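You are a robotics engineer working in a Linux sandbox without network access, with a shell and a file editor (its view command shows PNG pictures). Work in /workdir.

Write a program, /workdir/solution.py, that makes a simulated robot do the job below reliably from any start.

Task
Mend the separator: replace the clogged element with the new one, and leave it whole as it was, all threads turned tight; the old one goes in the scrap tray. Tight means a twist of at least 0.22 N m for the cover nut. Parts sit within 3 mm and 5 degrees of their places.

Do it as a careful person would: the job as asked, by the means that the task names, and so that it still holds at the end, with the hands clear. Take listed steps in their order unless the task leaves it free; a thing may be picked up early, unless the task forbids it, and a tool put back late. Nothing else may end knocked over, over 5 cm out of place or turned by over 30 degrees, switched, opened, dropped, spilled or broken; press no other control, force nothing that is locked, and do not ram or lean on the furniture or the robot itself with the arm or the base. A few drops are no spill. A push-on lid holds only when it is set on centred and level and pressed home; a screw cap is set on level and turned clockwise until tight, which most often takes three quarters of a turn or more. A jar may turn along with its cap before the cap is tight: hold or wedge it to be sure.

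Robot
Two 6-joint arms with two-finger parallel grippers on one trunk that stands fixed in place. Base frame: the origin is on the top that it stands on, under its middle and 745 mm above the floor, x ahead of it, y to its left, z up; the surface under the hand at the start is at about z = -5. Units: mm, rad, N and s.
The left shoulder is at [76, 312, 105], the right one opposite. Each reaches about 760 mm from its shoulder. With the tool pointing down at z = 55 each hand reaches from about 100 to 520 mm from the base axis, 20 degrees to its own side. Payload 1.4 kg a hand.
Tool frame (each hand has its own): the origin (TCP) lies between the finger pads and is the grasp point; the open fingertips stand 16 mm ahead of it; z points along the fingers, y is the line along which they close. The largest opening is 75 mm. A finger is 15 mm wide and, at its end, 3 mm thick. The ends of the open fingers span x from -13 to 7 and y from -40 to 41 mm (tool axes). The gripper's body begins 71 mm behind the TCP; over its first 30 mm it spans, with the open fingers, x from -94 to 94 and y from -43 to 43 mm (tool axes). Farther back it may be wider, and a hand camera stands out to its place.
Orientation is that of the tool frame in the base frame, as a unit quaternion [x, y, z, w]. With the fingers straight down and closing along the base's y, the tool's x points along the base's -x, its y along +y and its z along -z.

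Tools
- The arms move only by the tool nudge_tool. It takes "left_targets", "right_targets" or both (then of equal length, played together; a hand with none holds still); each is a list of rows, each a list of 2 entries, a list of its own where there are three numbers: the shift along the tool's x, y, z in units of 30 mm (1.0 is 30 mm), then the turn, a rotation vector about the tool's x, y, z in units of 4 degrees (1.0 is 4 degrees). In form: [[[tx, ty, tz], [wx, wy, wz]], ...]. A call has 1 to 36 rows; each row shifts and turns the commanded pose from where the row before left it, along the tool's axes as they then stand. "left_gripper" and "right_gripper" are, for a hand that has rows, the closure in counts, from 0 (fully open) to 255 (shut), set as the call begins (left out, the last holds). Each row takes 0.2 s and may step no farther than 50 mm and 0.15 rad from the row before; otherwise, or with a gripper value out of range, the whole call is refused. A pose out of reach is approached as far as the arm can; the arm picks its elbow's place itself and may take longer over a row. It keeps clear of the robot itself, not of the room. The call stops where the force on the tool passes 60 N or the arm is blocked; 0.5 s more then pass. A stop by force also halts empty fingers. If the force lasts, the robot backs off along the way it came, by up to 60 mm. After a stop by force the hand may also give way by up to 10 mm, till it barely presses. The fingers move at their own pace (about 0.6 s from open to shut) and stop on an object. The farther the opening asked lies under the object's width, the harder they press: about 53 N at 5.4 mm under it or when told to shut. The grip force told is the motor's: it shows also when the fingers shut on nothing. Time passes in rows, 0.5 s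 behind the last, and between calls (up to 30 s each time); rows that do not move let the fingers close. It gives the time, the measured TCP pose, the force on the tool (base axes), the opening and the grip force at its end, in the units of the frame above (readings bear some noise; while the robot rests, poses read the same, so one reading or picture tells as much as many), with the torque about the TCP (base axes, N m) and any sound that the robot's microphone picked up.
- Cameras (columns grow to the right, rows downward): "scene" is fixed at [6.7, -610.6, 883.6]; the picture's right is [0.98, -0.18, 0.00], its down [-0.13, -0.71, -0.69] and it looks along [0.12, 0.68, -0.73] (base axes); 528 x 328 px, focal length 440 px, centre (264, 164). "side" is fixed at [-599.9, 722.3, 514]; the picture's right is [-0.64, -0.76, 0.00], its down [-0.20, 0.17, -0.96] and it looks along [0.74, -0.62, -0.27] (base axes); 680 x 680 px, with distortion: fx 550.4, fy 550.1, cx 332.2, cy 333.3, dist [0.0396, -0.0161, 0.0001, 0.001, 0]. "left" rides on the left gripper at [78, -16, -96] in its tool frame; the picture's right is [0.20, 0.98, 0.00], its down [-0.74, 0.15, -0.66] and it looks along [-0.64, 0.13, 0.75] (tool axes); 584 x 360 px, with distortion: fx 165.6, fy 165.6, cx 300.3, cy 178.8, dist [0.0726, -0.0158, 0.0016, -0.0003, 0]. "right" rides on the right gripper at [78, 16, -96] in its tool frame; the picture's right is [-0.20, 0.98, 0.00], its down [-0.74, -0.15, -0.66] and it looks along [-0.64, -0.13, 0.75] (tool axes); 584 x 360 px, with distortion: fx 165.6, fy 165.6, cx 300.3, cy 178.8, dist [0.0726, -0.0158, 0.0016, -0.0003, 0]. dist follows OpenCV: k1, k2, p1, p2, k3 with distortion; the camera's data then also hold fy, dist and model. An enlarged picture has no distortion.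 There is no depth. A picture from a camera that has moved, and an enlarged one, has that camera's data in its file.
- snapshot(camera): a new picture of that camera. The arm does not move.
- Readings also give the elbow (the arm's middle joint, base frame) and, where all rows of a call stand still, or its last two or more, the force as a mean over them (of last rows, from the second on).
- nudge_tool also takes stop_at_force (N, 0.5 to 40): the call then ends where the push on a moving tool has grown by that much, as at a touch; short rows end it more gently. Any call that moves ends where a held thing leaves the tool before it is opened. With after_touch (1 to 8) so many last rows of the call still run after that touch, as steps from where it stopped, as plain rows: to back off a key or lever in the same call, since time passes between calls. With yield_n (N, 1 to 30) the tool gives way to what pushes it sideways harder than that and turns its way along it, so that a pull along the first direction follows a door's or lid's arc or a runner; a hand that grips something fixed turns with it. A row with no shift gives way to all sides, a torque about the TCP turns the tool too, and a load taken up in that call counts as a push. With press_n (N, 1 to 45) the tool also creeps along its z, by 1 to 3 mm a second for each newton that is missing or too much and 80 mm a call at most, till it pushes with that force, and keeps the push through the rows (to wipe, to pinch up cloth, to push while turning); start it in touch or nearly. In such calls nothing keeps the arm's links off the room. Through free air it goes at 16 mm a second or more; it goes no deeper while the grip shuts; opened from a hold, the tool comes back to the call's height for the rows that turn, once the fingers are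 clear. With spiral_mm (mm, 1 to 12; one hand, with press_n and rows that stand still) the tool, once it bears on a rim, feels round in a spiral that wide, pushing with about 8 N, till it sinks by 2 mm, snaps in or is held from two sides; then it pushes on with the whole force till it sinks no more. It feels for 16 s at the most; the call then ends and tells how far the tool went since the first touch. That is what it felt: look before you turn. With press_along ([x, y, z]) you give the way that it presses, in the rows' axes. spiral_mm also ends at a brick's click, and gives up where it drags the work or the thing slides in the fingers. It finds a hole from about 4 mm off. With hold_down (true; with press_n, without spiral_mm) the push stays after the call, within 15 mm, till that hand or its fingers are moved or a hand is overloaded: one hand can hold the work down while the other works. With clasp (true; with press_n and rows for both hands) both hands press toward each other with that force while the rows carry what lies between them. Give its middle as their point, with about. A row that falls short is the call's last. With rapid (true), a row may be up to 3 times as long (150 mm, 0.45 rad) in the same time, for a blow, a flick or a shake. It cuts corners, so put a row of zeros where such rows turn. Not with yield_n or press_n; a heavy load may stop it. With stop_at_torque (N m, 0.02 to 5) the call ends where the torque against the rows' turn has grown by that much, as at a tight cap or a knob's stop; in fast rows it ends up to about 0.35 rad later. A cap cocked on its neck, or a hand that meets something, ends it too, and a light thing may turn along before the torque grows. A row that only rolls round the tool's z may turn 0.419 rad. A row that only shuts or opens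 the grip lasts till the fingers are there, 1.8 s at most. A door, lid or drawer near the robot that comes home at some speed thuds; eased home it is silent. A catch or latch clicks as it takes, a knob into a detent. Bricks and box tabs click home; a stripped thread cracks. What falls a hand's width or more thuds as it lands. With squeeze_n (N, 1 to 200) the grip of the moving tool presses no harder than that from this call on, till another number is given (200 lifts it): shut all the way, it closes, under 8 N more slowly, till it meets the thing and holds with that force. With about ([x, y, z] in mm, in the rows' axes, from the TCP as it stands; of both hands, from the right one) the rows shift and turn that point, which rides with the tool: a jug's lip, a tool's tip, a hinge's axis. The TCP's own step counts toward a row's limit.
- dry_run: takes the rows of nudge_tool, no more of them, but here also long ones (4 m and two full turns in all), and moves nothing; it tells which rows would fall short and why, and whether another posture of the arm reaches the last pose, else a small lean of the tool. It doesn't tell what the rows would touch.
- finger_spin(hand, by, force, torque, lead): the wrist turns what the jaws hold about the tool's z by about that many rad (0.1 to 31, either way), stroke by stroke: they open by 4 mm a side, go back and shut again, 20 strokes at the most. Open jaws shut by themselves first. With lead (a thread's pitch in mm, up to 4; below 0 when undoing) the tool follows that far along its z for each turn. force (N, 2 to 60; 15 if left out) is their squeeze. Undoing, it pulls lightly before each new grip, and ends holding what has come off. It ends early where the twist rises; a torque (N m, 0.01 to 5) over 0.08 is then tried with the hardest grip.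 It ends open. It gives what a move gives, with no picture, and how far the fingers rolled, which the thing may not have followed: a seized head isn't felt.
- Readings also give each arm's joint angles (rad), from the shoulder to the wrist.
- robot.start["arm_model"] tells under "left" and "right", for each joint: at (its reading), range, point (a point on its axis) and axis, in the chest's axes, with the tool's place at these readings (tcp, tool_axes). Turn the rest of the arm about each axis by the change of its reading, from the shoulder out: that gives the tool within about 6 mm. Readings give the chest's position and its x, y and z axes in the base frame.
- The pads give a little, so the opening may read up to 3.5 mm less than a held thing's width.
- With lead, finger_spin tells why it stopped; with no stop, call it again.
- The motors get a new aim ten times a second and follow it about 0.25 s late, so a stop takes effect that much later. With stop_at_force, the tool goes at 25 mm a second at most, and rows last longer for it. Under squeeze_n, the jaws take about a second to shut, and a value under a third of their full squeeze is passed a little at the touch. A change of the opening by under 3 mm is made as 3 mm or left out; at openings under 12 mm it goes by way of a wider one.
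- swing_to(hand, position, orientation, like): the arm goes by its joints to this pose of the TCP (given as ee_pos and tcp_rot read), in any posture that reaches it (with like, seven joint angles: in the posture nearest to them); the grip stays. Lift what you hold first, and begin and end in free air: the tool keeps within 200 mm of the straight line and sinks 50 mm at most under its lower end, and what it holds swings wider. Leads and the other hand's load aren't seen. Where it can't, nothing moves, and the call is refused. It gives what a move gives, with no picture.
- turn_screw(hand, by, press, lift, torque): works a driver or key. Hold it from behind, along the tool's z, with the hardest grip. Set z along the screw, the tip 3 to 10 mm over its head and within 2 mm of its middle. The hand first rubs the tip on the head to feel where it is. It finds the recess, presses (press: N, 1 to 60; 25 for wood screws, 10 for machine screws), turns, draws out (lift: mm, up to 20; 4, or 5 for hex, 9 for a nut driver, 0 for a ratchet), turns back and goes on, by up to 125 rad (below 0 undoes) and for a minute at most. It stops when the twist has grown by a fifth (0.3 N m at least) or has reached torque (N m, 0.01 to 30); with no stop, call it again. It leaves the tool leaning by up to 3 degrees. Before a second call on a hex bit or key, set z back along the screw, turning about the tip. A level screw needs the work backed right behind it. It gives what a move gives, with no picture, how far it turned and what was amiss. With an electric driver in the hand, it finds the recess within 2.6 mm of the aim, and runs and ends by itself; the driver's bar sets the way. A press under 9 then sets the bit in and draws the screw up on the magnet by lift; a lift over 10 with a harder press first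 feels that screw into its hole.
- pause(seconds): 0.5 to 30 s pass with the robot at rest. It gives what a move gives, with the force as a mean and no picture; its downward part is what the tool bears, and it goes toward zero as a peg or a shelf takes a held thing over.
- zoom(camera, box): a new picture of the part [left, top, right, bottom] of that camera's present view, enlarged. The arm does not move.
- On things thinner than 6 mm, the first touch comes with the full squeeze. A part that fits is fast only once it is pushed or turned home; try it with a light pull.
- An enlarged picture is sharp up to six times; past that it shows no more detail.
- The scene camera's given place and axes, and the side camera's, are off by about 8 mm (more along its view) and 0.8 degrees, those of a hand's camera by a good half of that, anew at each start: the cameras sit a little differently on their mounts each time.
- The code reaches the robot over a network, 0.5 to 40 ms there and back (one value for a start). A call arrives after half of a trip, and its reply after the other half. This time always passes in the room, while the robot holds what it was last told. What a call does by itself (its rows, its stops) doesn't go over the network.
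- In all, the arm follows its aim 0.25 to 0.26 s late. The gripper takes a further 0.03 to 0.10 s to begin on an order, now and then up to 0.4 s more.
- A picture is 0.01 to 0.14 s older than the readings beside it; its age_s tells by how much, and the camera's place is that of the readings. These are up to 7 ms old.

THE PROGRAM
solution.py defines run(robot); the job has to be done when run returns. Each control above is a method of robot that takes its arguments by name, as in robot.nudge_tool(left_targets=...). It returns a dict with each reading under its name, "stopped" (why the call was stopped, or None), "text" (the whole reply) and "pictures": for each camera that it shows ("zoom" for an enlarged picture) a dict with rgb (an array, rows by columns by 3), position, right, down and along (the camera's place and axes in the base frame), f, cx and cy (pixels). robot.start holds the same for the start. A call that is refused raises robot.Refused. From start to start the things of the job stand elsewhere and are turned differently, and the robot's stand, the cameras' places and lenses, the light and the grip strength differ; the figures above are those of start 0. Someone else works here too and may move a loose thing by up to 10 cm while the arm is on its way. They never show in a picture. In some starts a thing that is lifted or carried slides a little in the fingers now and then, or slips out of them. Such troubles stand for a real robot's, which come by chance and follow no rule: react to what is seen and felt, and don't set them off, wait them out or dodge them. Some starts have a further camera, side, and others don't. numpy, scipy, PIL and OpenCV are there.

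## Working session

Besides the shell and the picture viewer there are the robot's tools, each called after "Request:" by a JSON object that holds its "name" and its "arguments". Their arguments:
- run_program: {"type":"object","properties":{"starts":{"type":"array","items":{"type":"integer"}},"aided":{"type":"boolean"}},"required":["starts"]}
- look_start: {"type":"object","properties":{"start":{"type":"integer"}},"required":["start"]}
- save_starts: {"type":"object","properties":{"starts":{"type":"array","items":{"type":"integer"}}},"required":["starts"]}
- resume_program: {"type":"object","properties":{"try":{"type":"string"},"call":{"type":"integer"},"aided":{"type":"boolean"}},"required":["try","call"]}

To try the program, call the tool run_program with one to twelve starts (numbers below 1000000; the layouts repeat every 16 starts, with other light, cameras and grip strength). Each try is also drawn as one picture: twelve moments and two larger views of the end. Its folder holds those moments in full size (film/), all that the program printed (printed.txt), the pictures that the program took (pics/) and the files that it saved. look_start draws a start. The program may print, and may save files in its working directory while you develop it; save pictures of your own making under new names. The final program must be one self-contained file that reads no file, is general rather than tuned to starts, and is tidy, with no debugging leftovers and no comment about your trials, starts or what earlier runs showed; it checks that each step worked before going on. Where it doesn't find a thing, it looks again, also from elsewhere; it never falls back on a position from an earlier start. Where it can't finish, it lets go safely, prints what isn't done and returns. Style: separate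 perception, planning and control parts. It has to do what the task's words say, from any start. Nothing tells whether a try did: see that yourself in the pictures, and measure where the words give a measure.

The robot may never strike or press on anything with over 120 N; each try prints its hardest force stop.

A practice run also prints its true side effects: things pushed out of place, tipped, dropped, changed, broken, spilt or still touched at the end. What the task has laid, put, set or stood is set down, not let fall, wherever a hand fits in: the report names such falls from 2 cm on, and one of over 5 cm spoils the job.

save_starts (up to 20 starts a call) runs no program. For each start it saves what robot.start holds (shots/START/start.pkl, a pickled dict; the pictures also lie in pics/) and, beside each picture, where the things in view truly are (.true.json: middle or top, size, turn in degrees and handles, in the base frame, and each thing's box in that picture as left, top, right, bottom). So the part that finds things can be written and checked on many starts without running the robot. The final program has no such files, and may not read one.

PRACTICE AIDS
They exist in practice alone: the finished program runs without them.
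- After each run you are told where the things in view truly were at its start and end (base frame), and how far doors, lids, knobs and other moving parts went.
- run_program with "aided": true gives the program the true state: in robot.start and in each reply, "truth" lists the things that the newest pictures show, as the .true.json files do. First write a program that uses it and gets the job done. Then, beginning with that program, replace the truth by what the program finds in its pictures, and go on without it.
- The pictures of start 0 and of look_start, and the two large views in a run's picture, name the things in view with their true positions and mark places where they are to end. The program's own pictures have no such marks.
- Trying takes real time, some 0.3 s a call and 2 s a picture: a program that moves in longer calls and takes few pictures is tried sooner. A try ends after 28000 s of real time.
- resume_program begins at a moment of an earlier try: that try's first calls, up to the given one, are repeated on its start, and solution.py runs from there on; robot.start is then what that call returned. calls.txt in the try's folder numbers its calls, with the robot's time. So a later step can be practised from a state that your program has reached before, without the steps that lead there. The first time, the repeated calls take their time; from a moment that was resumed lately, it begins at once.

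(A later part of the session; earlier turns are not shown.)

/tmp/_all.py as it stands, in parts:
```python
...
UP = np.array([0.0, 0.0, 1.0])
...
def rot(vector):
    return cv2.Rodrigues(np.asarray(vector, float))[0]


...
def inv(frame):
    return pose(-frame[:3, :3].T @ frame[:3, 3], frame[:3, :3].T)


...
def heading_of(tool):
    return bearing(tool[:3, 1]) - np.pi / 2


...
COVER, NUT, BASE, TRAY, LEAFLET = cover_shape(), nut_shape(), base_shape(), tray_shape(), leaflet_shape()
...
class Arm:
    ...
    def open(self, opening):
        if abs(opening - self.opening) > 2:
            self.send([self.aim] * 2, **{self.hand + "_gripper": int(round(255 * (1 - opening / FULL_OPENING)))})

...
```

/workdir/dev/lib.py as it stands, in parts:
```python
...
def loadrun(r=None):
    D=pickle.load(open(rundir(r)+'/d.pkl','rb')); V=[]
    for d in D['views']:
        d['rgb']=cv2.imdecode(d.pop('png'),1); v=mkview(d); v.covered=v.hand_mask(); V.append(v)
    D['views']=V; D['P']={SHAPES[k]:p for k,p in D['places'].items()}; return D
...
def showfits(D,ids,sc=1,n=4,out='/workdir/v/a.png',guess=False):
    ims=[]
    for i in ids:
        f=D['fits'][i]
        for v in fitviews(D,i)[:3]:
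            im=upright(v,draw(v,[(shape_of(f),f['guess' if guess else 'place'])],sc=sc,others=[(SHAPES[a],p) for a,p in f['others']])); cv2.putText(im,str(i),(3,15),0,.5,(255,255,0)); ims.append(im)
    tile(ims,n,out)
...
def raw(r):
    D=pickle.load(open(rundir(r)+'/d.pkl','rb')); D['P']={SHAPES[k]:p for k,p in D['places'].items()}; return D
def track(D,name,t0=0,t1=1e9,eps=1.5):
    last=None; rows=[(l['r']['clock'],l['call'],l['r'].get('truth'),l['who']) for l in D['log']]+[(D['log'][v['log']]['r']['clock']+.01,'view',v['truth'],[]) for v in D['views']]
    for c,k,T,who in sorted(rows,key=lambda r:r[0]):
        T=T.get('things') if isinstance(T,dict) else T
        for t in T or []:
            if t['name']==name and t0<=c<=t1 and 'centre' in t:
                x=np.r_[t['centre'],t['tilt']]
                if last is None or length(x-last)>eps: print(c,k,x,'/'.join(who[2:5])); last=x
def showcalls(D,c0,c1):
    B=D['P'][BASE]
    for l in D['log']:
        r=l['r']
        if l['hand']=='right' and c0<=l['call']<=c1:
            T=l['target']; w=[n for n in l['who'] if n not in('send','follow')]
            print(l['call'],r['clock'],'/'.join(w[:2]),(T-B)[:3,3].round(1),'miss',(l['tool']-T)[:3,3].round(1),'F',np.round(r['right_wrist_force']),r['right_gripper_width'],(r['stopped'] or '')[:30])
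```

```bash
cd /workdir && cat dev/dbg.py dev/lib.py mk.sh dev/ed.py
```

```text
import pickle,time,os,traceback
np.set_printoptions(precision=2,suppress=True,linewidth=170)
def pe(e): return np.r_[np.degrees(e[:6]),e[6:9],np.degrees(e[9:])]
def p6(T): s=six_of(T); return np.r_[s[:3],np.degrees(s[3:])].round(1)
LOG=[];VIEWS=[];NOTE=open('note.txt','w');CALLS=[0]
def note(*a): print(*a,file=NOTE,flush=True)
_command,_look=Arm.command,Arm.look
def command(self,control,aim,**o):
    CALLS[0]+=1; T=self.target; import sys; f=sys._getframe(1); names=[]
    while f and len(names)<7: names.append(f.f_code.co_name); f=f.f_back
    try: _command(self,control,aim,**o)
    except Trouble as e: note('STOP',CALLS[0],self.reply['clock'],str(e)[:90],names); raise
    finally: LOG.append(dict(hand=self.hand,aim=aim,target=T,who=names,call=CALLS[0],payload=self.payload,trend=self.trend.copy(),droop=self.droop.copy(),tool=self.tool,r={k:v for k,v in self.reply.items() if k!='pictures'}))
def look(self,points=None):
    CALLS[0]+=1; v=_look(self,points); v.truth=TRUTH[0]; watch(); v.hand=self.hand; v.log=len(LOG)-1; v.index=len(VIEWS)
    VIEWS.append(dict({k:x for k,x in v.__dict__.items() if k not in('edge_maps','covered','rgb','smooth')},png=cv2.imencode('.jpg',v.rgb,[cv2.IMWRITE_JPEG_QUALITY,93,cv2.IMWRITE_JPEG_SAMPLING_FACTOR,cv2.IMWRITE_JPEG_SAMPLING_FACTOR_444])[1])); return v
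Arm.command,Arm.look=command,look
def dump(cell,**more):
    V=VIEWS; import resource; note("rss",resource.getrusage(0).ru_maxrss//1024,"cpu",time.process_time())
    pickle.dump(dict(fits=FITS,log=LOG,views=V,errors={a.hand:a.kinematics.errors for a in (cell.arm,cell.idle)},mounts={a.hand:a.kinematics.given_mount for a in (cell.arm,cell.idle)},places={s.name:p for s,p in cell.scene.places.items()},**more),open('d.pkl','wb'))
SHAPES={s.name:s for s in (NEW,OLD,COVER,NUT,BASE,TRAY,LEAFLET)}
def save_state(cell,name):
    pickle.dump(dict(call=CALLS[0],held=cell.handler.held and cell.handler.held.name,grip=cell.handler.grip,part=cell.part.name,thread=cell.scene.thread,table=cell.planner.known_table,arms=[(a.kinematics.errors,a.kinematics.given_mount,{k:v for k,v in a.__dict__.items() if k in('aim','wanted','led','droop','trend','payload')},dict(a.lens,rgb=np.zeros(a.lens['rgb'].shape[:2]+(0,)))) for a in (cell.arm,cell.idle)],places={s.name:p for s,p in cell.scene.places.items()}),open(name+'.state','wb')); note('STATE',name,'call',CALLS[0],max(a.reply['clock'] for a in (cell.arm,cell.idle)))
def load_state(robot,path,cls):
    S=pickle.load(open(path,'rb')); robot.start['pictures']={h:s[3] for h,s in zip(('right','left'),S['arms'])}; cell=cls(robot); CALLS[0]=S['call']
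    for a,s in zip((cell.arm,cell.idle),S['arms']):
        a.kinematics.given_mount=s[1]; a.kinematics.set_errors(s[0]); a.__dict__.update(s[2])
    cell.scene.places={SHAPES[k]:p for k,p in S['places'].items()}; cell.handler.held=SHAPES.get(S.get("held")); cell.handler.grip=S.get("grip"); cell.part=SHAPES[S.get("part","filter cover")]; cell.scene.thread=S.get("thread","loose"); cell.planner.known_table=S.get("table",cell.planner.known_table); return cell
_fit=fit; FITS=[]
def fit(shape,guess,views,doubt,others=()):
    s=_fit(shape,guess,views,doubt,others); FITS.append(dict(shape=shape.name if shape in SHAPES.values() else shape.__dict__,guess=guess,views=[v.index for v in views],cams=[v.camera for v in views],covered=[np.packbits(v.covered) for v in views[:3]],doubt=doubt,others=[(o.name,p) for o,p in others],place=s.place,score=s.score))
    r=CELL[0].arm.reply; B=CELL[0].scene.places.get(BASE,np.eye(4))
    note(len(FITS)-1,shape.name[:7],''.join(v.hand[0] for v in views[:3]),(s.place-B)[:3,3].round(1),np.degrees(s.place[:2,2]).round(1),'d',(s.place-guess)[:3,3].round(1),'s%.2f'%s.score,r.get('right_gripper_width'),r.get('clock')); return s
CELL=[]; _init=Job.__init__
TRUTH=[None]; LAST={}
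def watch():
    for t in [t for t in TRUTH[0] or [] if t['name'] in SHAPES and 'centre' in t]:
        p=np.array(t['centre'])
        if t['name'] not in LAST or length(p-LAST[t['name']])>8 and not (CELL[0].handler.held and CELL[0].handler.held.name==t['name']): note('TRUE',t['name'],LAST.get(t['name']),p,'tilt',t.get('tilt'),CELL[0].arm.reply['clock'])
        LAST[t['name']]=p
def init(self,robot):
    zoom=robot.zoom
    def z(**o):
        r=zoom(**o); T=r.get('truth'); TRUTH[0]=T.get('things') if isinstance(T,dict) else T; return r
    robot.zoom=z; _init(self,robot); CELL[:]=[self]
Job.__init__=init
_perform,_recover,_tinit=Job.perform,Job.recover,Trouble.__init__
def perform(self,action,part): note('STEP',action,part.name); save_state(self,'c%d'%CALLS[0]); _perform(self,action,part)
def recover(self): note('RECOVER'); save_state(self,'c%d'%CALLS[0]); _recover(self)
def tinit(self,*a): note('TROUBLE',str(a[0])[:150],'call',CALLS[0],[f.name for f in traceback.extract_stack()[-8:-1]]); _tinit(self,*a)
Job.perform,Job.recover,Trouble.__init__=perform,recover,tinit
_run=run
def run(robot):
    try: _run(robot)
    finally: dump(CELL[0])
def resumed(path,first=lambda job:None):
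    def run(robot):
        job=load_state(robot,'/workdir/runs/'+path+'.state',Job)
        try: first(job); job.work(); job.handler.abandon(); print(job.undone())
        finally: dump(job)
    return run

import os; os.environ["OMP_NUM_THREADS"]=os.environ["OPENBLAS_NUM_THREADS"]="1"
import glob,pickle,sys,time,json,os
_src=''.join(open(f).read() for f in sorted(glob.glob('/workdir/parts/*.py')))
open('/tmp/_all.py','w').write(_src)
exec(compile(_src,'/tmp/_all.py','exec'))
np.set_printoptions(precision=2,suppress=True,linewidth=170)
def tile(ims,n,out,sc=1):
    ims=[cv2.resize(i,None,fx=sc,fy=sc,interpolation=cv2.INTER_AREA) for i in ims]; rows=[]
    for r in range(0,len(ims),n):
        row=ims[r:r+n]; h=max(i.shape[0] for i in row)
        rows.append(np.hstack([np.pad(i,((0,h-i.shape[0]),(0,0),(0,0))) for i in row]))
    w=max(r.shape[1] for r in rows)
    cv2.imwrite(out,np.vstack([np.pad(r,((0,0),(0,w-r.shape[1]),(0,0))) for r in rows])[:,:,::-1])
def pe(e): return np.r_[np.degrees(e[:6]),e[6:9],np.degrees(e[9:])]
def mkview(d):
    v=View.__new__(View); v.__dict__.update(d); v.edge_maps={}; v.light=np.percentile(v.rgb[::8,::8,1],75)+4.0; v.smooth=cv2.GaussianBlur(256*v.rgb.astype(np.uint16),(0,0),.8); v.shade=.5*float(v.rgb.mean())+5; return v
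def load(n):
    D=pickle.load(open(f'/workdir/data/d{n}.pkl','rb'))
    D['survey']=[mkview(v) for v in D['survey']]; D['fingers']=[mkview(v) for v in D['fingers']]; D['close']=[(mkview(a),mkview(b)) for a,b in D['close']]
    D['k']=Kinematics('right',D['start'])
    if os.path.exists(f'/workdir/data/e{n}.npy'):
        D['k'].set_errors(np.r_[np.load(f'/workdir/data/e{n}.npy'),0,0][:14])
        for v in D['survey']+D['fingers']+[v for p in D['close'] for v in p]: v.locate(D['k'])
    return D
SETS=[0,2,9,12,13,14,15]

def draw(v,items,im=None,sc=1,**kw):
    im=cv2.resize(v.rgb,None,fx=sc,fy=sc,interpolation=cv2.INTER_CUBIC) if im is None else im
    for sh,P in items:
        _,px,n,seen=trace(sh,P[None],v,**kw)
        for p in px[seen]: cv2.circle(im,tuple(np.int32(((p+.5)*sc-.5)*16)),14,(0,255,255),-1,cv2.LINE_AA,4)
    return im
def true_pose(t): return pose([*t['centre'][:2],t['foot_top_z'][0]],rot(np.radians(t['yaw'])*UP))
SHAPES={s.name:s for s in (NEW,OLD,COVER,NUT,BASE,TRAY,LEAFLET)}
def p6(T): s=six_of(T); return np.r_[s[:3],np.degrees(s[3:])].round(1)
def rundir(r=None):
    return sorted(glob.glob(f'/workdir/runs/{r or ""}*'),key=os.path.getmtime)[-1]
def loadrun(r=None):
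    D=pickle.load(open(rundir(r)+'/d.pkl','rb')); V=[]
    for d in D['views']:
        d['rgb']=cv2.imdecode(d.pop('png'),1); v=mkview(d); v.covered=v.hand_mask(); V.append(v)
    D['views']=V; D['P']={SHAPES[k]:p for k,p in D['places'].items()}; return D
def upright(v,im=None):
    im=v.rgb if im is None else im; u=v.project(v.eye+v.camera[:3,:3]@v.rays([v.size/2])[0]*100+UP)[0]-v.size/2
    return np.ascontiguousarray(np.rot90(im,int(np.round(np.arctan2(u[0],-u[1])/(np.pi/2)))%4))
def showlog(D,t0,t1):
    B=D['P'][BASE]
    for l in D['log']:
        r=l['r']
        if l['hand']=='right' and t0<=r['clock']<=t1:
            T=l['target']; w=[n for n in l['who'] if n not in('send','follow')]
            print(r['clock'],'/'.join(w[:2]),(T-B)[:3,3].round(1),'miss',(l['tool']-T)[:3,3].round(1),'dr',np.degrees(l['droop']).round(1),r['right_ft_torque'][2],r['right_gripper_width'],(r['stopped'] or '')[:60])
def shape_of(f): return SHAPES[f['shape']] if isinstance(f['shape'],str) else Shape(**f['shape'])
def fitviews(D,i):
    f=D['fits'][i]; out=[]
    for n,(j,cam) in enumerate(zip(f['views'],f['cams'])):
        v=D['views'][j]; v.shift(cam@inv(v.camera)); out.append(v)
        if n<3: v.covered=np.unpackbits(f['covered'][n])[:v.covered.size].reshape(v.covered.shape)>0
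    return out
def showfits(D,ids,sc=1,n=4,out='/workdir/v/a.png',guess=False):
    ims=[]
    for i in ids:
        f=D['fits'][i]
        for v in fitviews(D,i)[:3]:
            im=upright(v,draw(v,[(shape_of(f),f['guess' if guess else 'place'])],sc=sc,others=[(SHAPES[a],p) for a,p in f['others']])); cv2.putText(im,str(i),(3,15),0,.5,(255,255,0)); ims.append(im)
    tile(ims,n,out)
def truth_of(v,name):
    t=[t for t in (v.truth or []) if t['name']==name]
    return t[0] if t else None
def showerr(D,name,i0=0,i1=999):
    B=D['P'][BASE][:3,3]; T0=next(truth_of(v,'filter cover') for v in D['views'] if truth_of(v,'filter cover')); TB=np.r_[T0['centre'][:2],T0['foot_top_z'][0]-43]
    for i,f in enumerate(D['fits']):
        if f['shape']==name and i0<=i<=i1 and len(f['views'])==1:
            v=D['views'][f['views'][0]]; t=truth_of(v,name); R=rot(-heading_of(v.tool)*UP); m=apply(f['place'],SHAPES[name].height/2*UP)-B
            print(i,D['log'][v.log]['r']['clock'],'est',(R@m).round(1),'tilt',np.degrees(R@f['place'][:3,2])[:2].round(1),'true',t and (R@(t['centre']-TB)).round(1),t and t['tilt'],'s%.2f'%f['score'],'lean%d'%np.degrees(np.arccos(-v.tool[2,2])))
def raw(r):
    D=pickle.load(open(rundir(r)+'/d.pkl','rb')); D['P']={SHAPES[k]:p for k,p in D['places'].items()}; return D
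def track(D,name,t0=0,t1=1e9,eps=1.5):
    last=None; rows=[(l['r']['clock'],l['call'],l['r'].get('truth'),l['who']) for l in D['log']]+[(D['log'][v['log']]['r']['clock']+.01,'view',v['truth'],[]) for v in D['views']]
    for c,k,T,who in sorted(rows,key=lambda r:r[0]):
        T=T.get('things') if isinstance(T,dict) else T
        for t in T or []:
            if t['name']==name and t0<=c<=t1 and 'centre' in t:
                x=np.r_[t['centre'],t['tilt']]
                if last is None or length(x-last)>eps: print(c,k,x,'/'.join(who[2:5])); last=x
def showcalls(D,c0,c1):
    B=D['P'][BASE]
    for l in D['log']:
        r=l['r']
        if l['hand']=='right' and c0<=l['call']<=c1:
            T=l['target']; w=[n for n in l['who'] if n not in('send','follow')]
            print(l['call'],r['clock'],'/'.join(w[:2]),(T-B)[:3,3].round(1),'miss',(l['tool']-T)[:3,3].round(1),'F',np.round(r['right_wrist_force']),r['right_gripper_width'],(r['stopped'] or '')[:30])
cd /workdir; cat parts/*.py ${1:+dev/dbg.py dev/$1.py} > solution.py; python -m py_compile solution.py
def sub(p,*pairs):
    p='/workdir/'+p; s=open(p).read()
    for a,b in zip(pairs[::2],pairs[1::2]):
        if isinstance(a,tuple): i=s.index(a[0]); j=s.index(a[1],i+1) if a[1] else len(s); s=s[:i]+b+s[j:]
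        else:
            assert a in s,a
            s=s.replace(a,b)
    open(p,'w').write(s)
```

```bash
cd /workdir && for s in 210 219 220 222 208; do echo == $s; grep -E "STEP|RECOVER|TROUBLE|TRUE|STOP" runs/023_start$s/note.txt | cut -c1-220; done
```

```text
== 210
TRUE new element None [ 186. -398.   35.] tilt 0 15.6
TRUE filter cover None [ 236. -196.   93.] tilt 0 15.6
TRUE cover nut None [ 236. -196.  162.] tilt 0 15.6
TRUE clogged element None [ 236. -196.   78.] tilt 0 15.6
TRUE scrap tray None [ 422. -350.   12.] tilt 0 15.6
TRUE leaflet None [335.  66. 127.] tilt 0 27.2
STEP park cover nut
TRUE cover nut [146. -24.  53.] [149. -20.   6.] tilt 0 409.2
STEP park filter cover
TRUE filter cover [ 494. -207.  101.] [ 496. -206.   50.] tilt 0 454.2
STEP bring home clogged element
TRUE clogged element [ 420. -351.  102.] [ 426. -350.   39.] tilt 0 499.0
STEP bring home new element
TRUE new element [ 236. -196.  154.] [ 236. -195.   78.] tilt 0 561.7
STEP bring home filter cover
TRUE filter cover [ 237. -196.  120.] [ 239. -194.   98.] tilt 5 624.1
STEP bring home cover nut
STEP tighten cover nut
TROUBLE stopped in row 13 (right hand): the torque grew by the amount asked; the commanded pose is now the measured one call 458 ['tighten', 'run_down', 'swing', 'follow', 'send', 'command', 'command']
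STOP 458 754.4 stopped in row 13 (right hand): the torque grew by the amount asked; the commanded pose is ['send', 'follow', 'swing', 'run_down', 'tighten', 'perform', 'perform']
TROUBLE the nut does not come tight on the cover call 486 ['<module>', 'run', 'run', 'work', 'perform', 'perform', 'tighten']
RECOVER
STEP park cover nut
TROUBLE stopped in row 13 (right hand): the held thing left the tool; the commanded pose is now the measured one call 525 ['move', 'unscrew', 'swing', 'follow', 'send', 'command', 'command']
STOP 525 933.5 stopped in row 13 (right hand): the held thing left the tool; the commanded pose is now th ['send', 'follow', 'swing', 'unscrew', 'move', 'perform', 'perform']
RECOVER
STEP park cover nut
TRUE cover nut [150. -42.  51.] [148. -34.   6.] tilt 0 1131.2
STEP bring home filter cover
TRUE filter cover [ 235. -196.  118.] [ 236. -195.   93.] tilt 0 1199.9
STEP bring home cover nut
STEP tighten cover nut
TROUBLE stopped in row 9 (right hand): the torque grew by the amount asked; the commanded pose is now the measured one call 827 ['tighten', 'run_down', 'swing', 'follow', 'send', 'command', 'command']
STOP 827 1491.0 stopped in row 9 (right hand): the torque grew by the amount asked; the commanded pose is  ['send', 'follow', 'swing', 'run_down', 'tighten', 'perform', 'perform']
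== 219
TRUE new element None [ 239. -359.   32.] tilt 0 15.7
TRUE filter cover None [ 204. -165.   90.] tilt 0 15.7
TRUE cover nut None [ 204. -165.  158.] tilt 0 15.7
TRUE clogged element None [ 204. -165.   75.] tilt 0 15.7
TRUE scrap tray None [ 381. -330.    9.] tilt 0 15.7
TRUE leaflet None [380.   2. 124.] tilt 0 21.6
STEP park cover nut
TRUE cover nut [143.   3.  49.] [144.   9.   3.] tilt 0 439.2
STEP park filter cover
TRUE filter cover [182. 230.  96.] [186. 232.  47.] tilt 0 482.6
STEP bring home clogged element
TRUE clogged element [ 377. -329.  100.] [ 381. -329.   36.] tilt 0 529.7
STEP bring home new element
TRUE new element [ 205. -165.  151.] [ 205. -165.   75.] tilt 0 589.6
STEP bring home filter cover
TRUE filter cover [186. 232.  47.] [161. 179.  47.] tilt 0 601.9
TROUBLE the filter cover is not where it should be call 344 ['work', 'perform', 'perform', 'move', 'take', 'check', 'sight']
RECOVER
STEP bring home filter cover
TRUE filter cover [ 204. -165.  116.] [ 205. -165.   90.] tilt 0 873.0
STEP bring home cover nut
STEP tighten cover nut
TROUBLE stopped in row 3 (right hand): the torque grew by the amount asked; the commanded pose is now the measured one call 616 ['tighten', 'run_down', 'swing', 'follow', 'send', 'command', 'command']
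STOP 616 1183.4 stopped in row 3 (right hand): the torque grew by the amount asked; the commanded pose is  ['send', 'follow', 'swing', 'run_down', 'tighten', 'perform', 'perform']
== 220
TRUE new element None [  -1. -112.   37.] tilt 0 15.5
TRUE filter cover None [196.  76.  95.] tilt 0 15.5
TRUE cover nut None [196.  76. 166.] tilt 0 15.5
TRUE clogged element None [196.  76.  80.] tilt 0 15.5
TRUE scrap tray None [ 194. -166.   13.] tilt 0 21.4
TRUE leaflet None [468.  61. 128.] tilt 0 27.1
STEP park cover nut
TRUE cover nut [196.  76. 169.] [194.  75. 177.] tilt 1 324.5
TRUE cover nut [ 403. -236.   52.] [ 405. -234.    8.] tilt 0 348.0
STEP park filter cover
TRUE filter cover [222. 246. 106.] [220. 245.  52.] tilt 0 394.7
STEP bring home clogged element
TRUE clogged element [ 193. -167.  103.] [ 198. -163.   41.] tilt 0 440.6
STEP bring home new element
TRUE new element [196.  75. 158.] [196.  76.  80.] tilt 0 505.4
STEP bring home filter cover
TRUE filter cover [220. 245.  52.] [263. 209.  52.] tilt 0 511.6
TROUBLE the filter cover is not where it should be call 303 ['work', 'perform', 'perform', 'move', 'take', 'check', 'sight']
RECOVER
STEP bring home filter cover
TRUE filter cover [196.  75. 119.] [197.  76.  95.] tilt 0 761.4
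STEP bring home cover nut
STEP tighten cover nut
TROUBLE stopped in row 4 (right hand): the torque grew by the amount asked; the commanded pose is now the measured one call 557 ['tighten', 'run_down', 'swing', 'follow', 'send', 'command', 'command']
STOP 557 1060.8 stopped in row 4 (right hand): the torque grew by the amount asked; the commanded pose is  ['send', 'follow', 'swing', 'run_down', 'tighten', 'perform', 'perform']
== 222
TRUE new element None [ 94. -60.  35.] tilt 0 15.2
TRUE filter cover None [189. 184.  93.] tilt 0 15.2
TRUE cover nut None [189. 184. 162.] tilt 0 15.2
TRUE clogged element None [189. 184.  78.] tilt 0 15.2
TRUE leaflet None [428. 388. 127.] tilt 0 15.2
TRUE scrap tray None [227. -55.  12.] tilt 0 21.1
STEP park cover nut
TRUE cover nut [189. 184. 169.] [186. 184. 177.] tilt 0 470.9
TRUE cover nut [ 406. -165.   51.] [ 409. -163.    6.] tilt 0 493.8
STEP park filter cover
TRUE filter cover [409.  20. 105.] [406.  20.  50.] tilt 0 539.8
STEP bring home clogged element
TRUE clogged element [228. -54. 105.] [230. -50.  39.] tilt 0 600.8
STEP bring home new element
TRUE new element [189. 182. 152.] [189. 183.  78.] tilt 0 694.5
STEP bring home filter cover
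TRUE filter cover [189. 183. 119.] [189. 184.  93.] tilt 0 764.2
STEP bring home cover nut
TRUE cover nut [ 409. -163.    6.] [ 343. -110.    6.] tilt 0 774.1
TROUBLE the cover nut is not where it should be call 503 ['work', 'perform', 'perform', 'move', 'take', 'check', 'sight']
RECOVER
STEP bring home cover nut
STEP tighten cover nut
TROUBLE stopped in row 9 (right hand): the torque grew by the amount asked; the commanded pose is now the measured one call 743 ['tighten', 'run_down', 'swing', 'follow', 'send', 'command', 'command']
STOP 743 1296.3 stopped in row 9 (right hand): the torque grew by the amount asked; the commanded pose is  ['send', 'follow', 'swing', 'run_down', 'tighten', 'perform', 'perform']
== 208
TRUE new element None [  28. -112.   36.] tilt 0 14.2
TRUE filter cover None [127. 111.  94.] tilt 0 14.2
TRUE cover nut None [127. 111. 164.] tilt 0 14.2
TRUE clogged element None [127. 111.  79.] tilt 0 14.2
TRUE leaflet None [394. 237. 127.] tilt 0 14.2
TRUE scrap tray None [ 187. -123.   12.] tilt 0 20.1
STEP park cover nut
TRUE cover nut [390. -98.  54.] [390. -93.   7.] tilt 0 380.3
STEP park filter cover
TRUE filter cover [283.  58. 103.] [283.  58.  51.] tilt 0 421.3
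STEP bring home clogged element
TRUE clogged element [ 185. -125.   93.] [ 188. -120.   40.] tilt 0 469.4
STEP bring home new element
TRUE new element [127. 110. 155.] [127. 112.  79.] tilt 0 542.4
STEP bring home filter cover
TRUE filter cover [128. 111. 118.] [128. 111.  94.] tilt 0 608.3
STEP bring home cover nut
STEP tighten cover nut
TROUBLE stopped in row 2 (right hand): the torque grew by the amount asked; the commanded pose is now the measured one call 611 ['tighten', 'run_down', 'swing', 'follow', 'send', 'command', 'command']
STOP 611 982.2 stopped in row 2 (right hand): the torque grew by the amount asked; the commanded pose is  ['send', 'follow', 'swing', 'run_down', 'tighten', 'perform', 'perform']
```

```bash
cd /workdir && awk '/STEP bring home filter cover/{c++} c==1' runs/023_start210/note.txt | head -40 | cut -c1-200; cat > dev/_t.py <<'E'
exec(open('/workdir/dev/lib.py').read())
D=raw('023_start210')
track(D,'filter cover',575,640,0.9)
E
python dev/_t.py
```

```text
STEP bring home filter cover
STATE c317 call 317 561.7
66 filter  r [259.4 -10.6  -1.2] [0. 0.] d [ 0.2 -0.6 -0.6] s0.50 59.8 569.5
67 filter  r [259.4 -10.4  -1.2] [0. 0.] d [-0.   0.2  0.1] s0.56 59.8 571.2
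68 filter  r [260.3  -9.   46.8] [0.2 0.2] d [-0.3  0.1 -0.1] s0.55 34.9 579.8
69 separat r [-0.1  0.  -0.4] [ 0. -0.] d [-0.1  0.  -0.4] s0.11 34.9 585.9
70 filter  r [ -0.7   0.3 191.8] [-0.6  0.3] d [ 1.4 -0.4 -0.9] s0.46 34.9 585.9
71 separat r [1.2 0.1 0.6] [ 0. -0.] d [1.2 0.1 0.6] s0.33 34.9 593.0
72 filter  r [ -4.4   0.4 132.8] [ 2.  -0.4] d [-2.9  0.1  1.1] s0.49 34.9 593.0
73 separat r [1.3 0.5 0.4] [ 0. -0.] d [1.3 0.5 0.4] s0.34 34.9 595.1
74 filter  r [ -0.3   0.3 131.6] [-0.8 -0.3] d [ 0.5  0.2 -0.5] s0.48 34.9 595.1
75 separat r [-0.3  0.1  1.4] [ 0. -0.] d [-0.3  0.1  1.4] s0.44 34.9 600.3
76 filter  r [ -0.1   0.4 115.4] [ 1.2 -0.1] d [ 0.8 -0.3  0. ] s0.47 34.9 600.3
77 separat r [-0.2 -0.6  0.8] [ 0. -0.] d [-0.2 -0.6  0.8] s0.51 34.9 604.7
78 filter  r [-1.  -0.2 82.1] [1.2 0.2] d [-0.4  0.1 -0.1] s0.48 34.9 604.7
79 separat r [-0.8  0.2  0.8] [ 0. -0.] d [-0.8  0.2  0.8] s0.50 34.9 609.8
80 filter  r [ 4.2  0.3 69.6] [-1.1 -0.2] d [ 0.6  0.1 -0. ] s0.47 34.9 609.8
TRUE filter cover [ 237. -196.  120.] [ 239. -194.   98.] tilt 5 624.1
81 separat r [ 0.4 -0.4 -0.5] [ 0. -0.] d [ 0.4 -0.4 -0.5] s0.45 60.2 624.1
82 filter  r [-0.1 -0.  44.8] [0. 0.] d [-6.8 -2.4 -1.4] s0.38 60.2 624.1
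STEP bring home cover nut
STATE c382 call 382 624.1
83 cover n r [-88.  174.7  -0.2] [0. 0.] d [-0.1  0.  -0.2] s0.62 57.0 632.9
84 cover n r [-88.8 174.5   0.1] [0. 0.] d [-0.8 -0.2  0.4] s0.61 57.0 634.8
85 cover n r [-90.5 173.3  47.9] [ 1.  -0.3] d [-0.9  0.3  0.1] s0.58 37.8 644.4
86 separat r [ 0.  -0.9  1.8] [ 0. -0.] d [ 0.  -0.9  1.8] s0.36 37.8 649.7
87 cover n r [ -1.5   1.6 197.7] [-0.5 -0.4] d [-0.2  0.6 -1.3] s0.49 37.8 649.7
88 separat r [ 0.6 -0.1  1. ] [ 0. -0.] d [ 0.6 -0.1  1. ] s0.35 37.8 653.4
89 cover n r [ -0.9  -0.7 177.1] [0.8 0.1] d [-0.1 -0.6  0.3] s0.48 37.8 653.4
90 separat r [0.3 0.3 0.6] [ 0. -0.] d [0.3 0.3 0.6] s0.37 37.8 658.1
91 cover n r [ -0.8  -0.  167. ] [-0.5 -0.3] d [-0.2 -0.1  0.6] s0.47 37.8 658.1
92 separat r [0.6 0.  1. ] [ 0. -0.] d [0.6 0.  1. ] s0.38 57.6 670.3
93 cover n r [ -0.8  -0.3 163.8] [0. 0.] d [-0.5 -0.5  2.6] s0.59 57.6 670.3
STEP tighten cover nut
STATE c425 call 425 670.3
94 separat r [ 0.6 -0.3  0.9] [ 0. -0.] d [ 0.6 -0.3  0.9] s0.33 57.6 671.9
95 cover n r [ -1.   -0.5 163.9] [0. 0.] d [-0.2 -0.1  0.1] s0.59 57.6 671.9
96 separat r [-0.9  0.8  1.8] [ 0. -0.] d [-0.9  0.8  1.8] s0.37 38.4 719.3
97 cover n r [ -0.6  -0.3 161.3] [0. 0.] d [ 0.4  0.2 -0.8] s0.55 38.4 719.3
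TROUBLE stopped in row 13 (right hand): the torque grew by the amount asked; the commanded pose is now the measured one call 458 ['tighten', 'run_down', 'swing', 'follow', 'send', 'command', 'command'
575.3 327 [ 496. -207.   50.    0.] grasp/take/move
576.1 328 [ 502. -207.   60.    1.] glide/lift/take
576.8 329 [ 498. -208.   62.    0.] glide/lift/take
577.5 330 [ 498. -208.   63.    0.] glide/lift/take
578.3 331 [ 497. -208.   75.    0.] glide/lift/take
579.1 332 [ 496. -207.   86.    0.] glide/lift/take
579.8 333 [ 497. -207.   97.    0.] glide/lift/take
582.5 335 [ 495. -207.  243.    0.] sweep/travel/carry
585.9 336 [ 235. -195.  242.    1.] sweep/travel/carry
587.4 338 [ 235. -196.  231.    0.] glide/mount/move
588.3 339 [ 235. -195.  221.    1.] glide/mount/move
589.0 340 [ 235. -195.  212.    0.] glide/mount/move
589.8 341 [ 236. -195.  202.    0.] glide/mount/move
590.6 342 [ 236. -195.  192.    1.] glide/mount/move
591.3 343 [ 236. -196.  182.    1.] glide/mount/move
592.0 344 [ 235. -196.  181.    1.] line/settle/centre
593.0 345 [ 234. -195.  182.    1.] settle/centre/enter
594.4 347 [ 236. -195.  182.    1.] line/settle/centre
596.5 350 [ 235. -196.  178.    1.] glide/sinks/enter
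597.3 351 [ 236. -196.  176.    1.] glide/sinks/enter
598.0 352 [ 236. -195.  174.    1.] glide/sinks/enter
598.7 353 [ 236. -195.  171.    1.] glide/sinks/enter
599.5 354 [ 236. -195.  169.    0.] glide/sinks/enter
600.3 355 [ 236. -195.  166.    0.] glide/sinks/enter
601.8 357 [ 235. -196.  159.    0.] glide/mount/move
602.5 358 [ 235. -195.  150.    1.] glide/mount/move
603.2 359 [ 236. -194.  142.    1.] glide/mount/move
604.0 360 [ 234. -195.  132.    1.] glide/mount/move
604.7 361 [ 234. -196.  133.    1.] line/settle/centre
606.2 363 [ 234. -195.  131.    1.] glide/sinks/enter
606.9 364 [ 234. -195.  128.    1.] glide/sinks/enter
607.6 365 [ 233. -196.  125.    2.] glide/sinks/enter
608.4 366 [ 235. -195.  124.    2.] glide/sinks/enter
609.1 367 [ 236. -194.  122.    3.] glide/sinks/enter
609.8 368 [ 237. -196.  120.    3.] glide/sinks/enter
611.3 370 [ 238. -196.  114.    3.] glide/lower/mount
612.0 371 [ 238. -195.  108.    3.] glide/lower/mount
612.7 372 [ 238. -196.  101.    3.] glide/lower/mount
613.5 373 [ 238. -196.  100.    3.] glide/lower/mount
614.2 374 [ 238. -195.   98.    3.] glide/lower/mount
614.9 375 [ 238. -195.   98.    4.] glide/lower/mount
615.7 376 [ 239. -195.   98.    4.] glide/lower/mount
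620.9 378 [ 239. -194.   99.    4.] wiggle/mount/move
622.8 380 [ 239. -194.   98.    5.] release/let_go/mount
```

```bash
cd /workdir && cat dev/t40.py; cat dev/t41.py; cat > dev/_t.py <<'E'
exec(open('/workdir/dev/lib.py').read())
D=loadrun('023_start210')
showcalls(D,360,381)
showfits(D,[76,78,80,82],sc=1.5,n=2)
E
python dev/_t.py
```

```text
from lib import *
for r in sys.argv[1:]:
    D=raw(r); B=D['P'][BASE][:3,3]; out=[]; last=None
    T0=next(t for l in D['log'] for t in l['r'].get('truth') or [] if t['name']=='filter cover'); TB=np.r_[T0['centre'][:2],T0['foot_top_z'][0]-43]
    L=[l for l in D['log'] if l['hand']=='right']; pecks=0
    for l,m in zip(L,L[1:]):
        if 'centre' in l['who'] and 'centre' not in m['who']: pecks+=1
        if 'lower' in l['who'] and 'mount' in l['who'] and 'lower' not in m['who']:
            name={.18:'filter cover',.08:'new element',.03:'cover nut'}[l['payload']]; t=[t for t in l['r']['truth'] if t['name']==name]; R=rot(-heading_of(l['tool'])*UP)
            out.append('%s p%d %s t%d miss%s'%(name[:3],pecks,(R@(t[0]['centre']-TB)).round(0),t[0]['tilt'],(R@(l['tool']-l['target'])[:3,3]).round(0)) if t else name); pecks=0
    print(r[-3:],' | '.join(out))
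from lib import *
S=[]
for r in sys.argv[1:]:
    D=raw(r); B=D['P'][BASE][:3,3]; out=[]
    T0=next(t for l in D['log'] for t in l['r'].get('truth') or [] if t['name']=='cover nut'); TB=np.r_[T0['centre'][:2],next(t for l in D['log'] for t in l['r'].get('truth') or [] if t['name']=='filter cover')['foot_top_z'][0]-43]
    L=D['log']; F={D['views'][f['views'][0]]['log']:(i,f) for i,f in enumerate(D['fits'])}
    for i,(l,m) in enumerate(zip(L,L[1:])):
        if 'centre' in l['who'] and 'centre' not in m['who'] and l['payload']==.03:
            R=rot(-heading_of(l['tool'])*UP); g=lambda k:[(R@(t['centre']-TB-12*UP),t['tilt']) for t in L[k]['r']['truth'] if t['name']=='cover nut'][0]
            j=i+1
            while 'enter' in L[j+1]['who'] and L[j+1]['target'][2,3]<L[j]['target'][2,3]: j+=1
            n,f=F[i]; out.append('   %d est%s s%.2f/%.2f true%s t%d -> %s t%d'%(n,(R@(f['place'][:3,3]-B)).round(1),f['score'],D['fits'][n-1]['score'],g(i)[0].round(0),g(i)[1],g(j)[0].round(0),g(j)[1]))
    print(r[-3:],'lean%d'%np.degrees(np.arccos(-l['tool'][2,2]))); print('\n'.join(out))
    S+=[np.r_[rot(-heading_of(D['views'][f['views'][0]]['tool'])*UP)@(f['place']-f['guess'])[:3,3],f['score']] for f in D['fits'] if abs(f['doubt'][0,0]-1.5)<1e-9 and f['doubt'][3,3]==0 and np.allclose(f['guess'],D['P'][BASE])]
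S=np.array(S); print(len(S)); print(np.percentile(S,[0,1,5,25,50,75,95,99,100],axis=0).T)
360 604.0 glide/mount [ -9.4  -1.2 195.6] miss [-0.4 -0.1 -0.8] F [1. 0. 2.] 34.9 
361 604.7 line/settle [ -9.9  -1.3 195.6] miss [-0.  -0.2 -0.8] F [ 1. -2. -5.] 34.9 
363 606.2 glide/sinks [-10.2  -1.4 192.9] miss [0.1 0.2 0.6] F [ 0. -1.  0.] 34.9 
364 606.9 glide/sinks [-10.5  -1.4 190.2] miss [0.2 0.2 0.1] F [-1.  1.  3.] 34.9 
365 607.6 glide/sinks [-10.8  -1.5 187.5] miss [-0.7 -0.5  0.1] F [-1.  0.  2.] 34.9 
366 608.4 glide/sinks [-11.1  -1.6 184.8] miss [ 0.4 -0.   1.1] F [-1.  0.  1.] 34.9 
367 609.1 glide/sinks [-11.4  -1.6 182.1] miss [1.7 0.8 2.1] F [1. 0. 1.] 34.9 
368 609.8 glide/sinks [-11.7  -1.7 179.4] miss [2.2 0.1 2.4] F [ 5. -1.  3.] 34.9 
370 611.3 glide/lower [-11.6  -1.7 173.1] miss [2.5 0.2 2.3] F [1. 0. 1.] 34.9 
371 612.0 glide/lower [-11.5  -1.6 166.8] miss [ 2.9 -0.4  2.5] F [-1.  3. -1.] 34.9 
372 612.7 glide/lower [-11.4  -1.5 160.5] miss [ 2.9 -0.3  2.3] F [1. 1. 0.] 34.9 
373 613.5 glide/lower [-11.5  -1.5 158.1] miss [2.8 0.1 3.2] F [ 3. -0.  1.] 34.9 
374 614.2 glide/lower [-11.5  -1.5 155.7] miss [2.7 0.2 3.9] F [ 5. -1.  2.] 34.9 
375 614.9 glide/lower [-11.5  -1.5 153.4] miss [2.7 0.  6.1] F [ 4. -1.  3.] 34.9 
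376 615.7 glide/lower [-11.5  -1.5 151. ] miss [2.9 0.1 7.5] F [ 2. -1.  3.] 34.9 
377 616.4 glide/lower [-11.5  -1.5 148.6] miss [ 3.  -0.2  9.6] F [ 0. -0.  6.] 34.9 
378 620.9 wiggle/mount [-11.5  -1.5 148.6] miss [3.2 1.1 9.6] F [ 1. -0.  3.] 34.9 
379 621.7 relax/release [ -8.2  -0.4 158.2] miss [-0.1  0.   0.1] F [ 1. -1. -0.] 34.9 
380 622.8 open/release [ -8.2  -0.4 158.2] miss [-0.5 -0.1 -0.7] F [ 1. -1.  0.] 60.2 
381 624.1 line/let_go [ -8.3  -0.4 204.2] miss [-2.6 -0.4 -4.7] F [-0. -0. -3.] 60.2 
```

View /workdir/v/a.png

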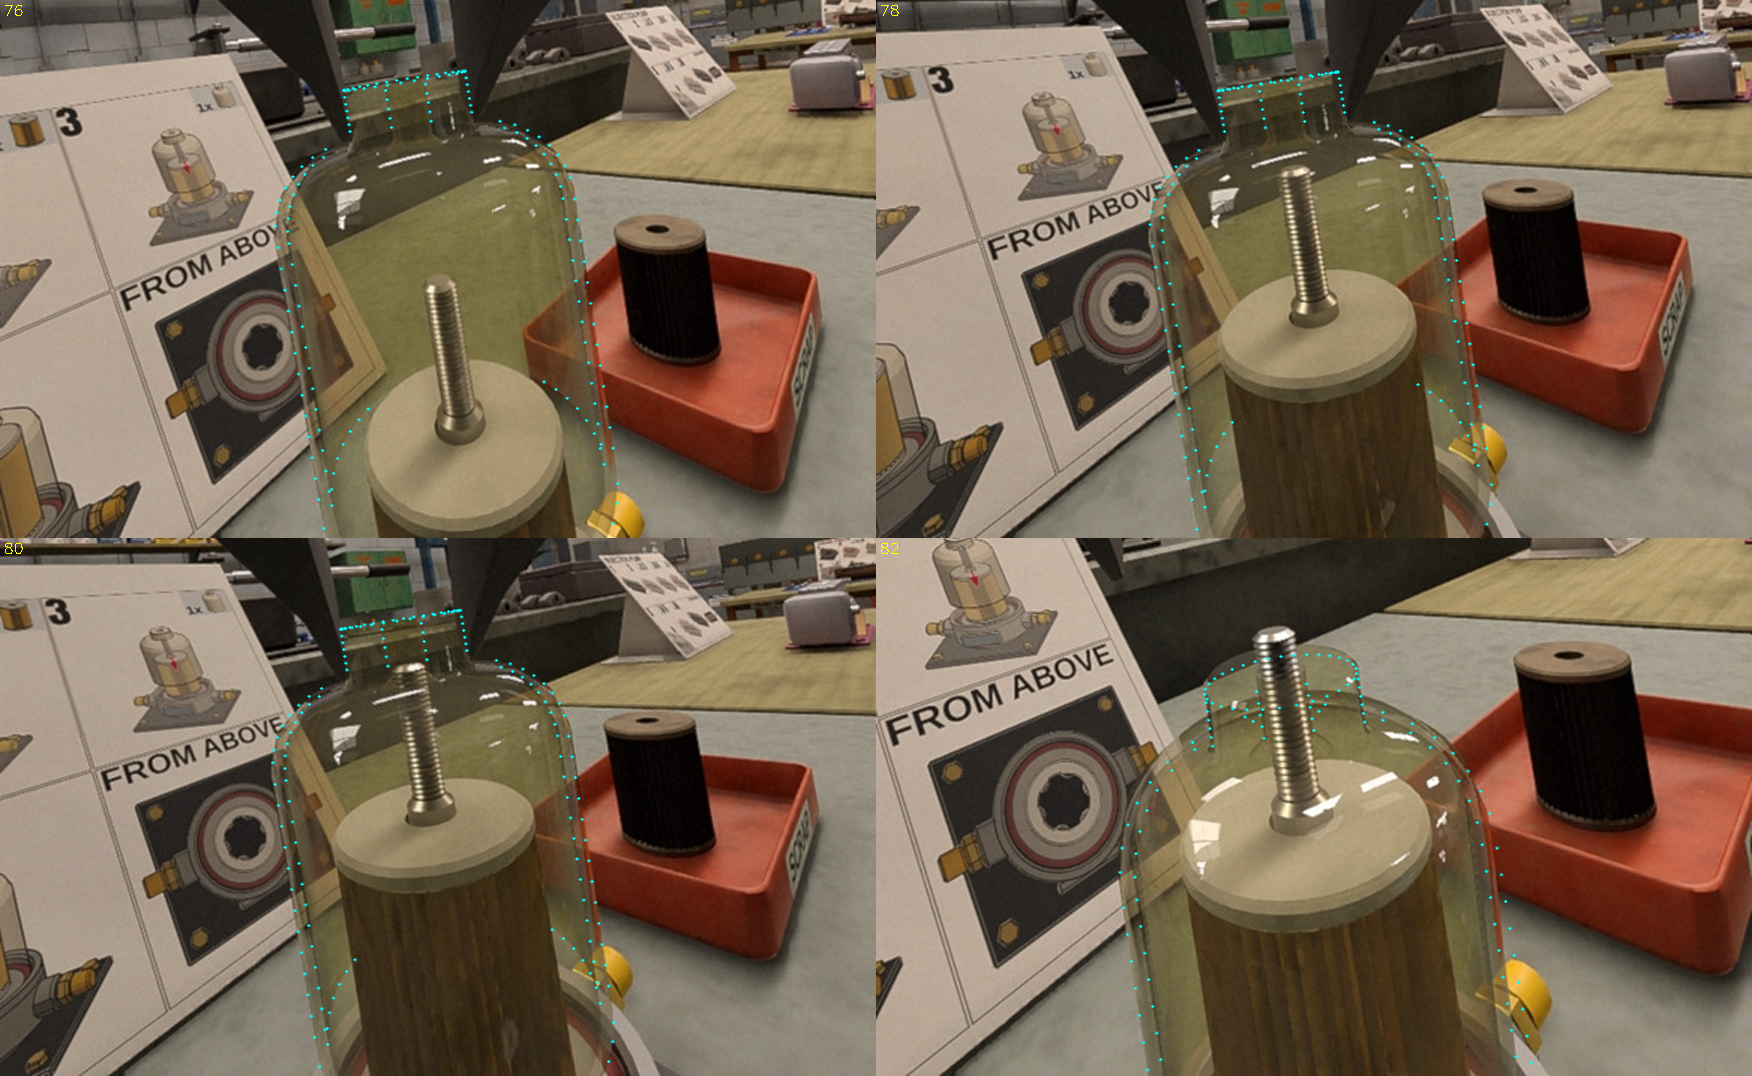

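```bash
cd /workdir && cat > dev/t42.py <<'E'
from lib import *
for r in sorted(glob.glob('/workdir/runs/02[2-9]*')):
    r=r.split('/')[-1]
    try: D=raw(r)
    except Exception as e: continue
    B=D['P'][BASE][:3,3]; L=D['log']
    T0=next((t for l in L for t in l['r'].get('truth') or [] if t['name']=='filter cover'),None)
    if T0 is None: continue
    TB=np.r_[T0['centre'][:2],T0['foot_top_z'][0]-43]
    F=[(D['views'][f['views'][0]]['log'],i,f) for i,f in enumerate(D['fits']) if f['shape']=='filter cover']
    for i,l in enumerate(L):
        if l['who'][2:4]==['wiggle','mount'] and l['payload']==.18:
            k,n,f=[x for x in F if x[0]<i][-1]; k2,n2,f2=[x for x in F if x[0]>i][0]; k0,n0,f0=[x for x in F if x[0]<k][-1]
            R=rot(-heading_of(l['tool'])*UP); g=lambda k:[((R@(t['centre']-TB-56*UP)).round(0),t['tilt']) for t in L[k]['r']['truth'] if t['name']=='filter cover'][0]
            P=l['tool']@inv(L[k]['tool'])@f['place']
            e=lambda f:'%s%s'%((R@(f['place'][:3,3]-B))[:2].round(1),np.degrees(R@f['place'][:3,2])[:2].round(1))
            print(r[-3:],'L%d'%np.degrees(np.arccos(-l['tool'][2,2])),'pre',e(f0),'post',e(f),'miss',(R@(L[k]['tool']-L[k]['target'])[:3,3]).round(1),'true',*g(k),'| end %.1f'%(P[2,3]-B[2]),'seen %.1f'%(f2['place'][2,3]-B[2]),'s%.2f'%f2['score'],'true',g(i)[0][2],g(k2)[0][2])
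E
cd dev && python t42.py
```

```text
208 L58 pre [-0.4  0.1][-0.3  0. ] post [-0.1 -0.6][-0.2  0.2] miss [0.4 0.4 0.8] true [-0. -1. 67.] 1 | end 43.8 seen 43.6 s0.47 true 43.0 43.0
209 L58 pre [-0.7 -0.5][-0.4  0.3] post [-0.8  0.5][ 0.2 -0.1] miss [ 0.1  0.1 -1.1] true [-1.  1. 65.] 0 | end 43.9 seen 43.5 s0.41 true 43.0 43.0
210 L52 pre [-1.1 -0.1][1.2 0. ] post [ 4.2 -0.3][-1.1 -0.1] miss [ 2.2 -0.2  2.4] true [ 1. -0. 70.] 3 | end 46.2 seen 44.8 s0.38 true 49.0 48.0
210 L54 pre [-1.5  1.4][ 0.7 -0.3] post [ 0.1 -1.2][-0.4  0.2] miss [-0.4 -0.  -0. ] true [-1.  0. 68.] 0 | end 39.1 seen 41.0 s0.43 true 43.0 43.0
211 L57 pre [-0.8 -0.7][0.1 0.1] post [-0.6 -0.2][ 0.3 -0.1] miss [ 0.3 -0.8 -1.5] true [-1.  1. 66.] 0 | end 42.8 seen 43.0 s0.47 true 44.0 43.0
212 L58 pre [ 0.2 -0.5][-0.3  0. ] post [-0.7 -0.7][0.2 0.1] miss [-0.   0.2 -1. ] true [ 0.  0. 66.] 0 | end 42.8 seen 42.9 s0.42 true 43.0 43.0
217 L58 pre [-0.8  0.4][-0.2 -0. ] post [-0.5  0.1][0.1 0.1] miss [ 0.1  0.2 -0.2] true [ 0.  0. 67.] 0 | end 42.1 seen 42.3 s0.46 true 43.0 43.0
219 L50 pre [-0.2  0.6][-0.2 -0. ] post [ 0.5 -0.4][-0.5  0.3] miss [ 0.9 -0.8  0.4] true [ 0.  0. 69.] 1 | end 41.1 seen 41.5 s0.34 true 44.0 43.0
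220 L58 pre [ 0.7 -0. ][ 0. -0.] post [-0.5 -0.3][-0.  0.] miss [ 0.5 -0.4 -0.3] true [-1. -0. 67.] 0 | end 42.7 seen 42.8 s0.46 true 43.0 43.0
221 L50 pre [-0.7  0.7][ 0.  -0.2] post [-0.1 -0.9][0.2 0.2] miss [ 0.4 -0.5 -0.6] true [-1. -0. 67.] 0 | end 42.9 seen 42.8 s0.44 true 43.0 43.0
222 L58 pre [ 0.6 -0.7][-0.1  0. ] post [0.2 0.4][ 0.2 -0.2] miss [1.1 0.3 1.2] true [-1. -0. 69.] 0 | end 43.0 seen 43.1 s0.52 true 44.0 43.0
```

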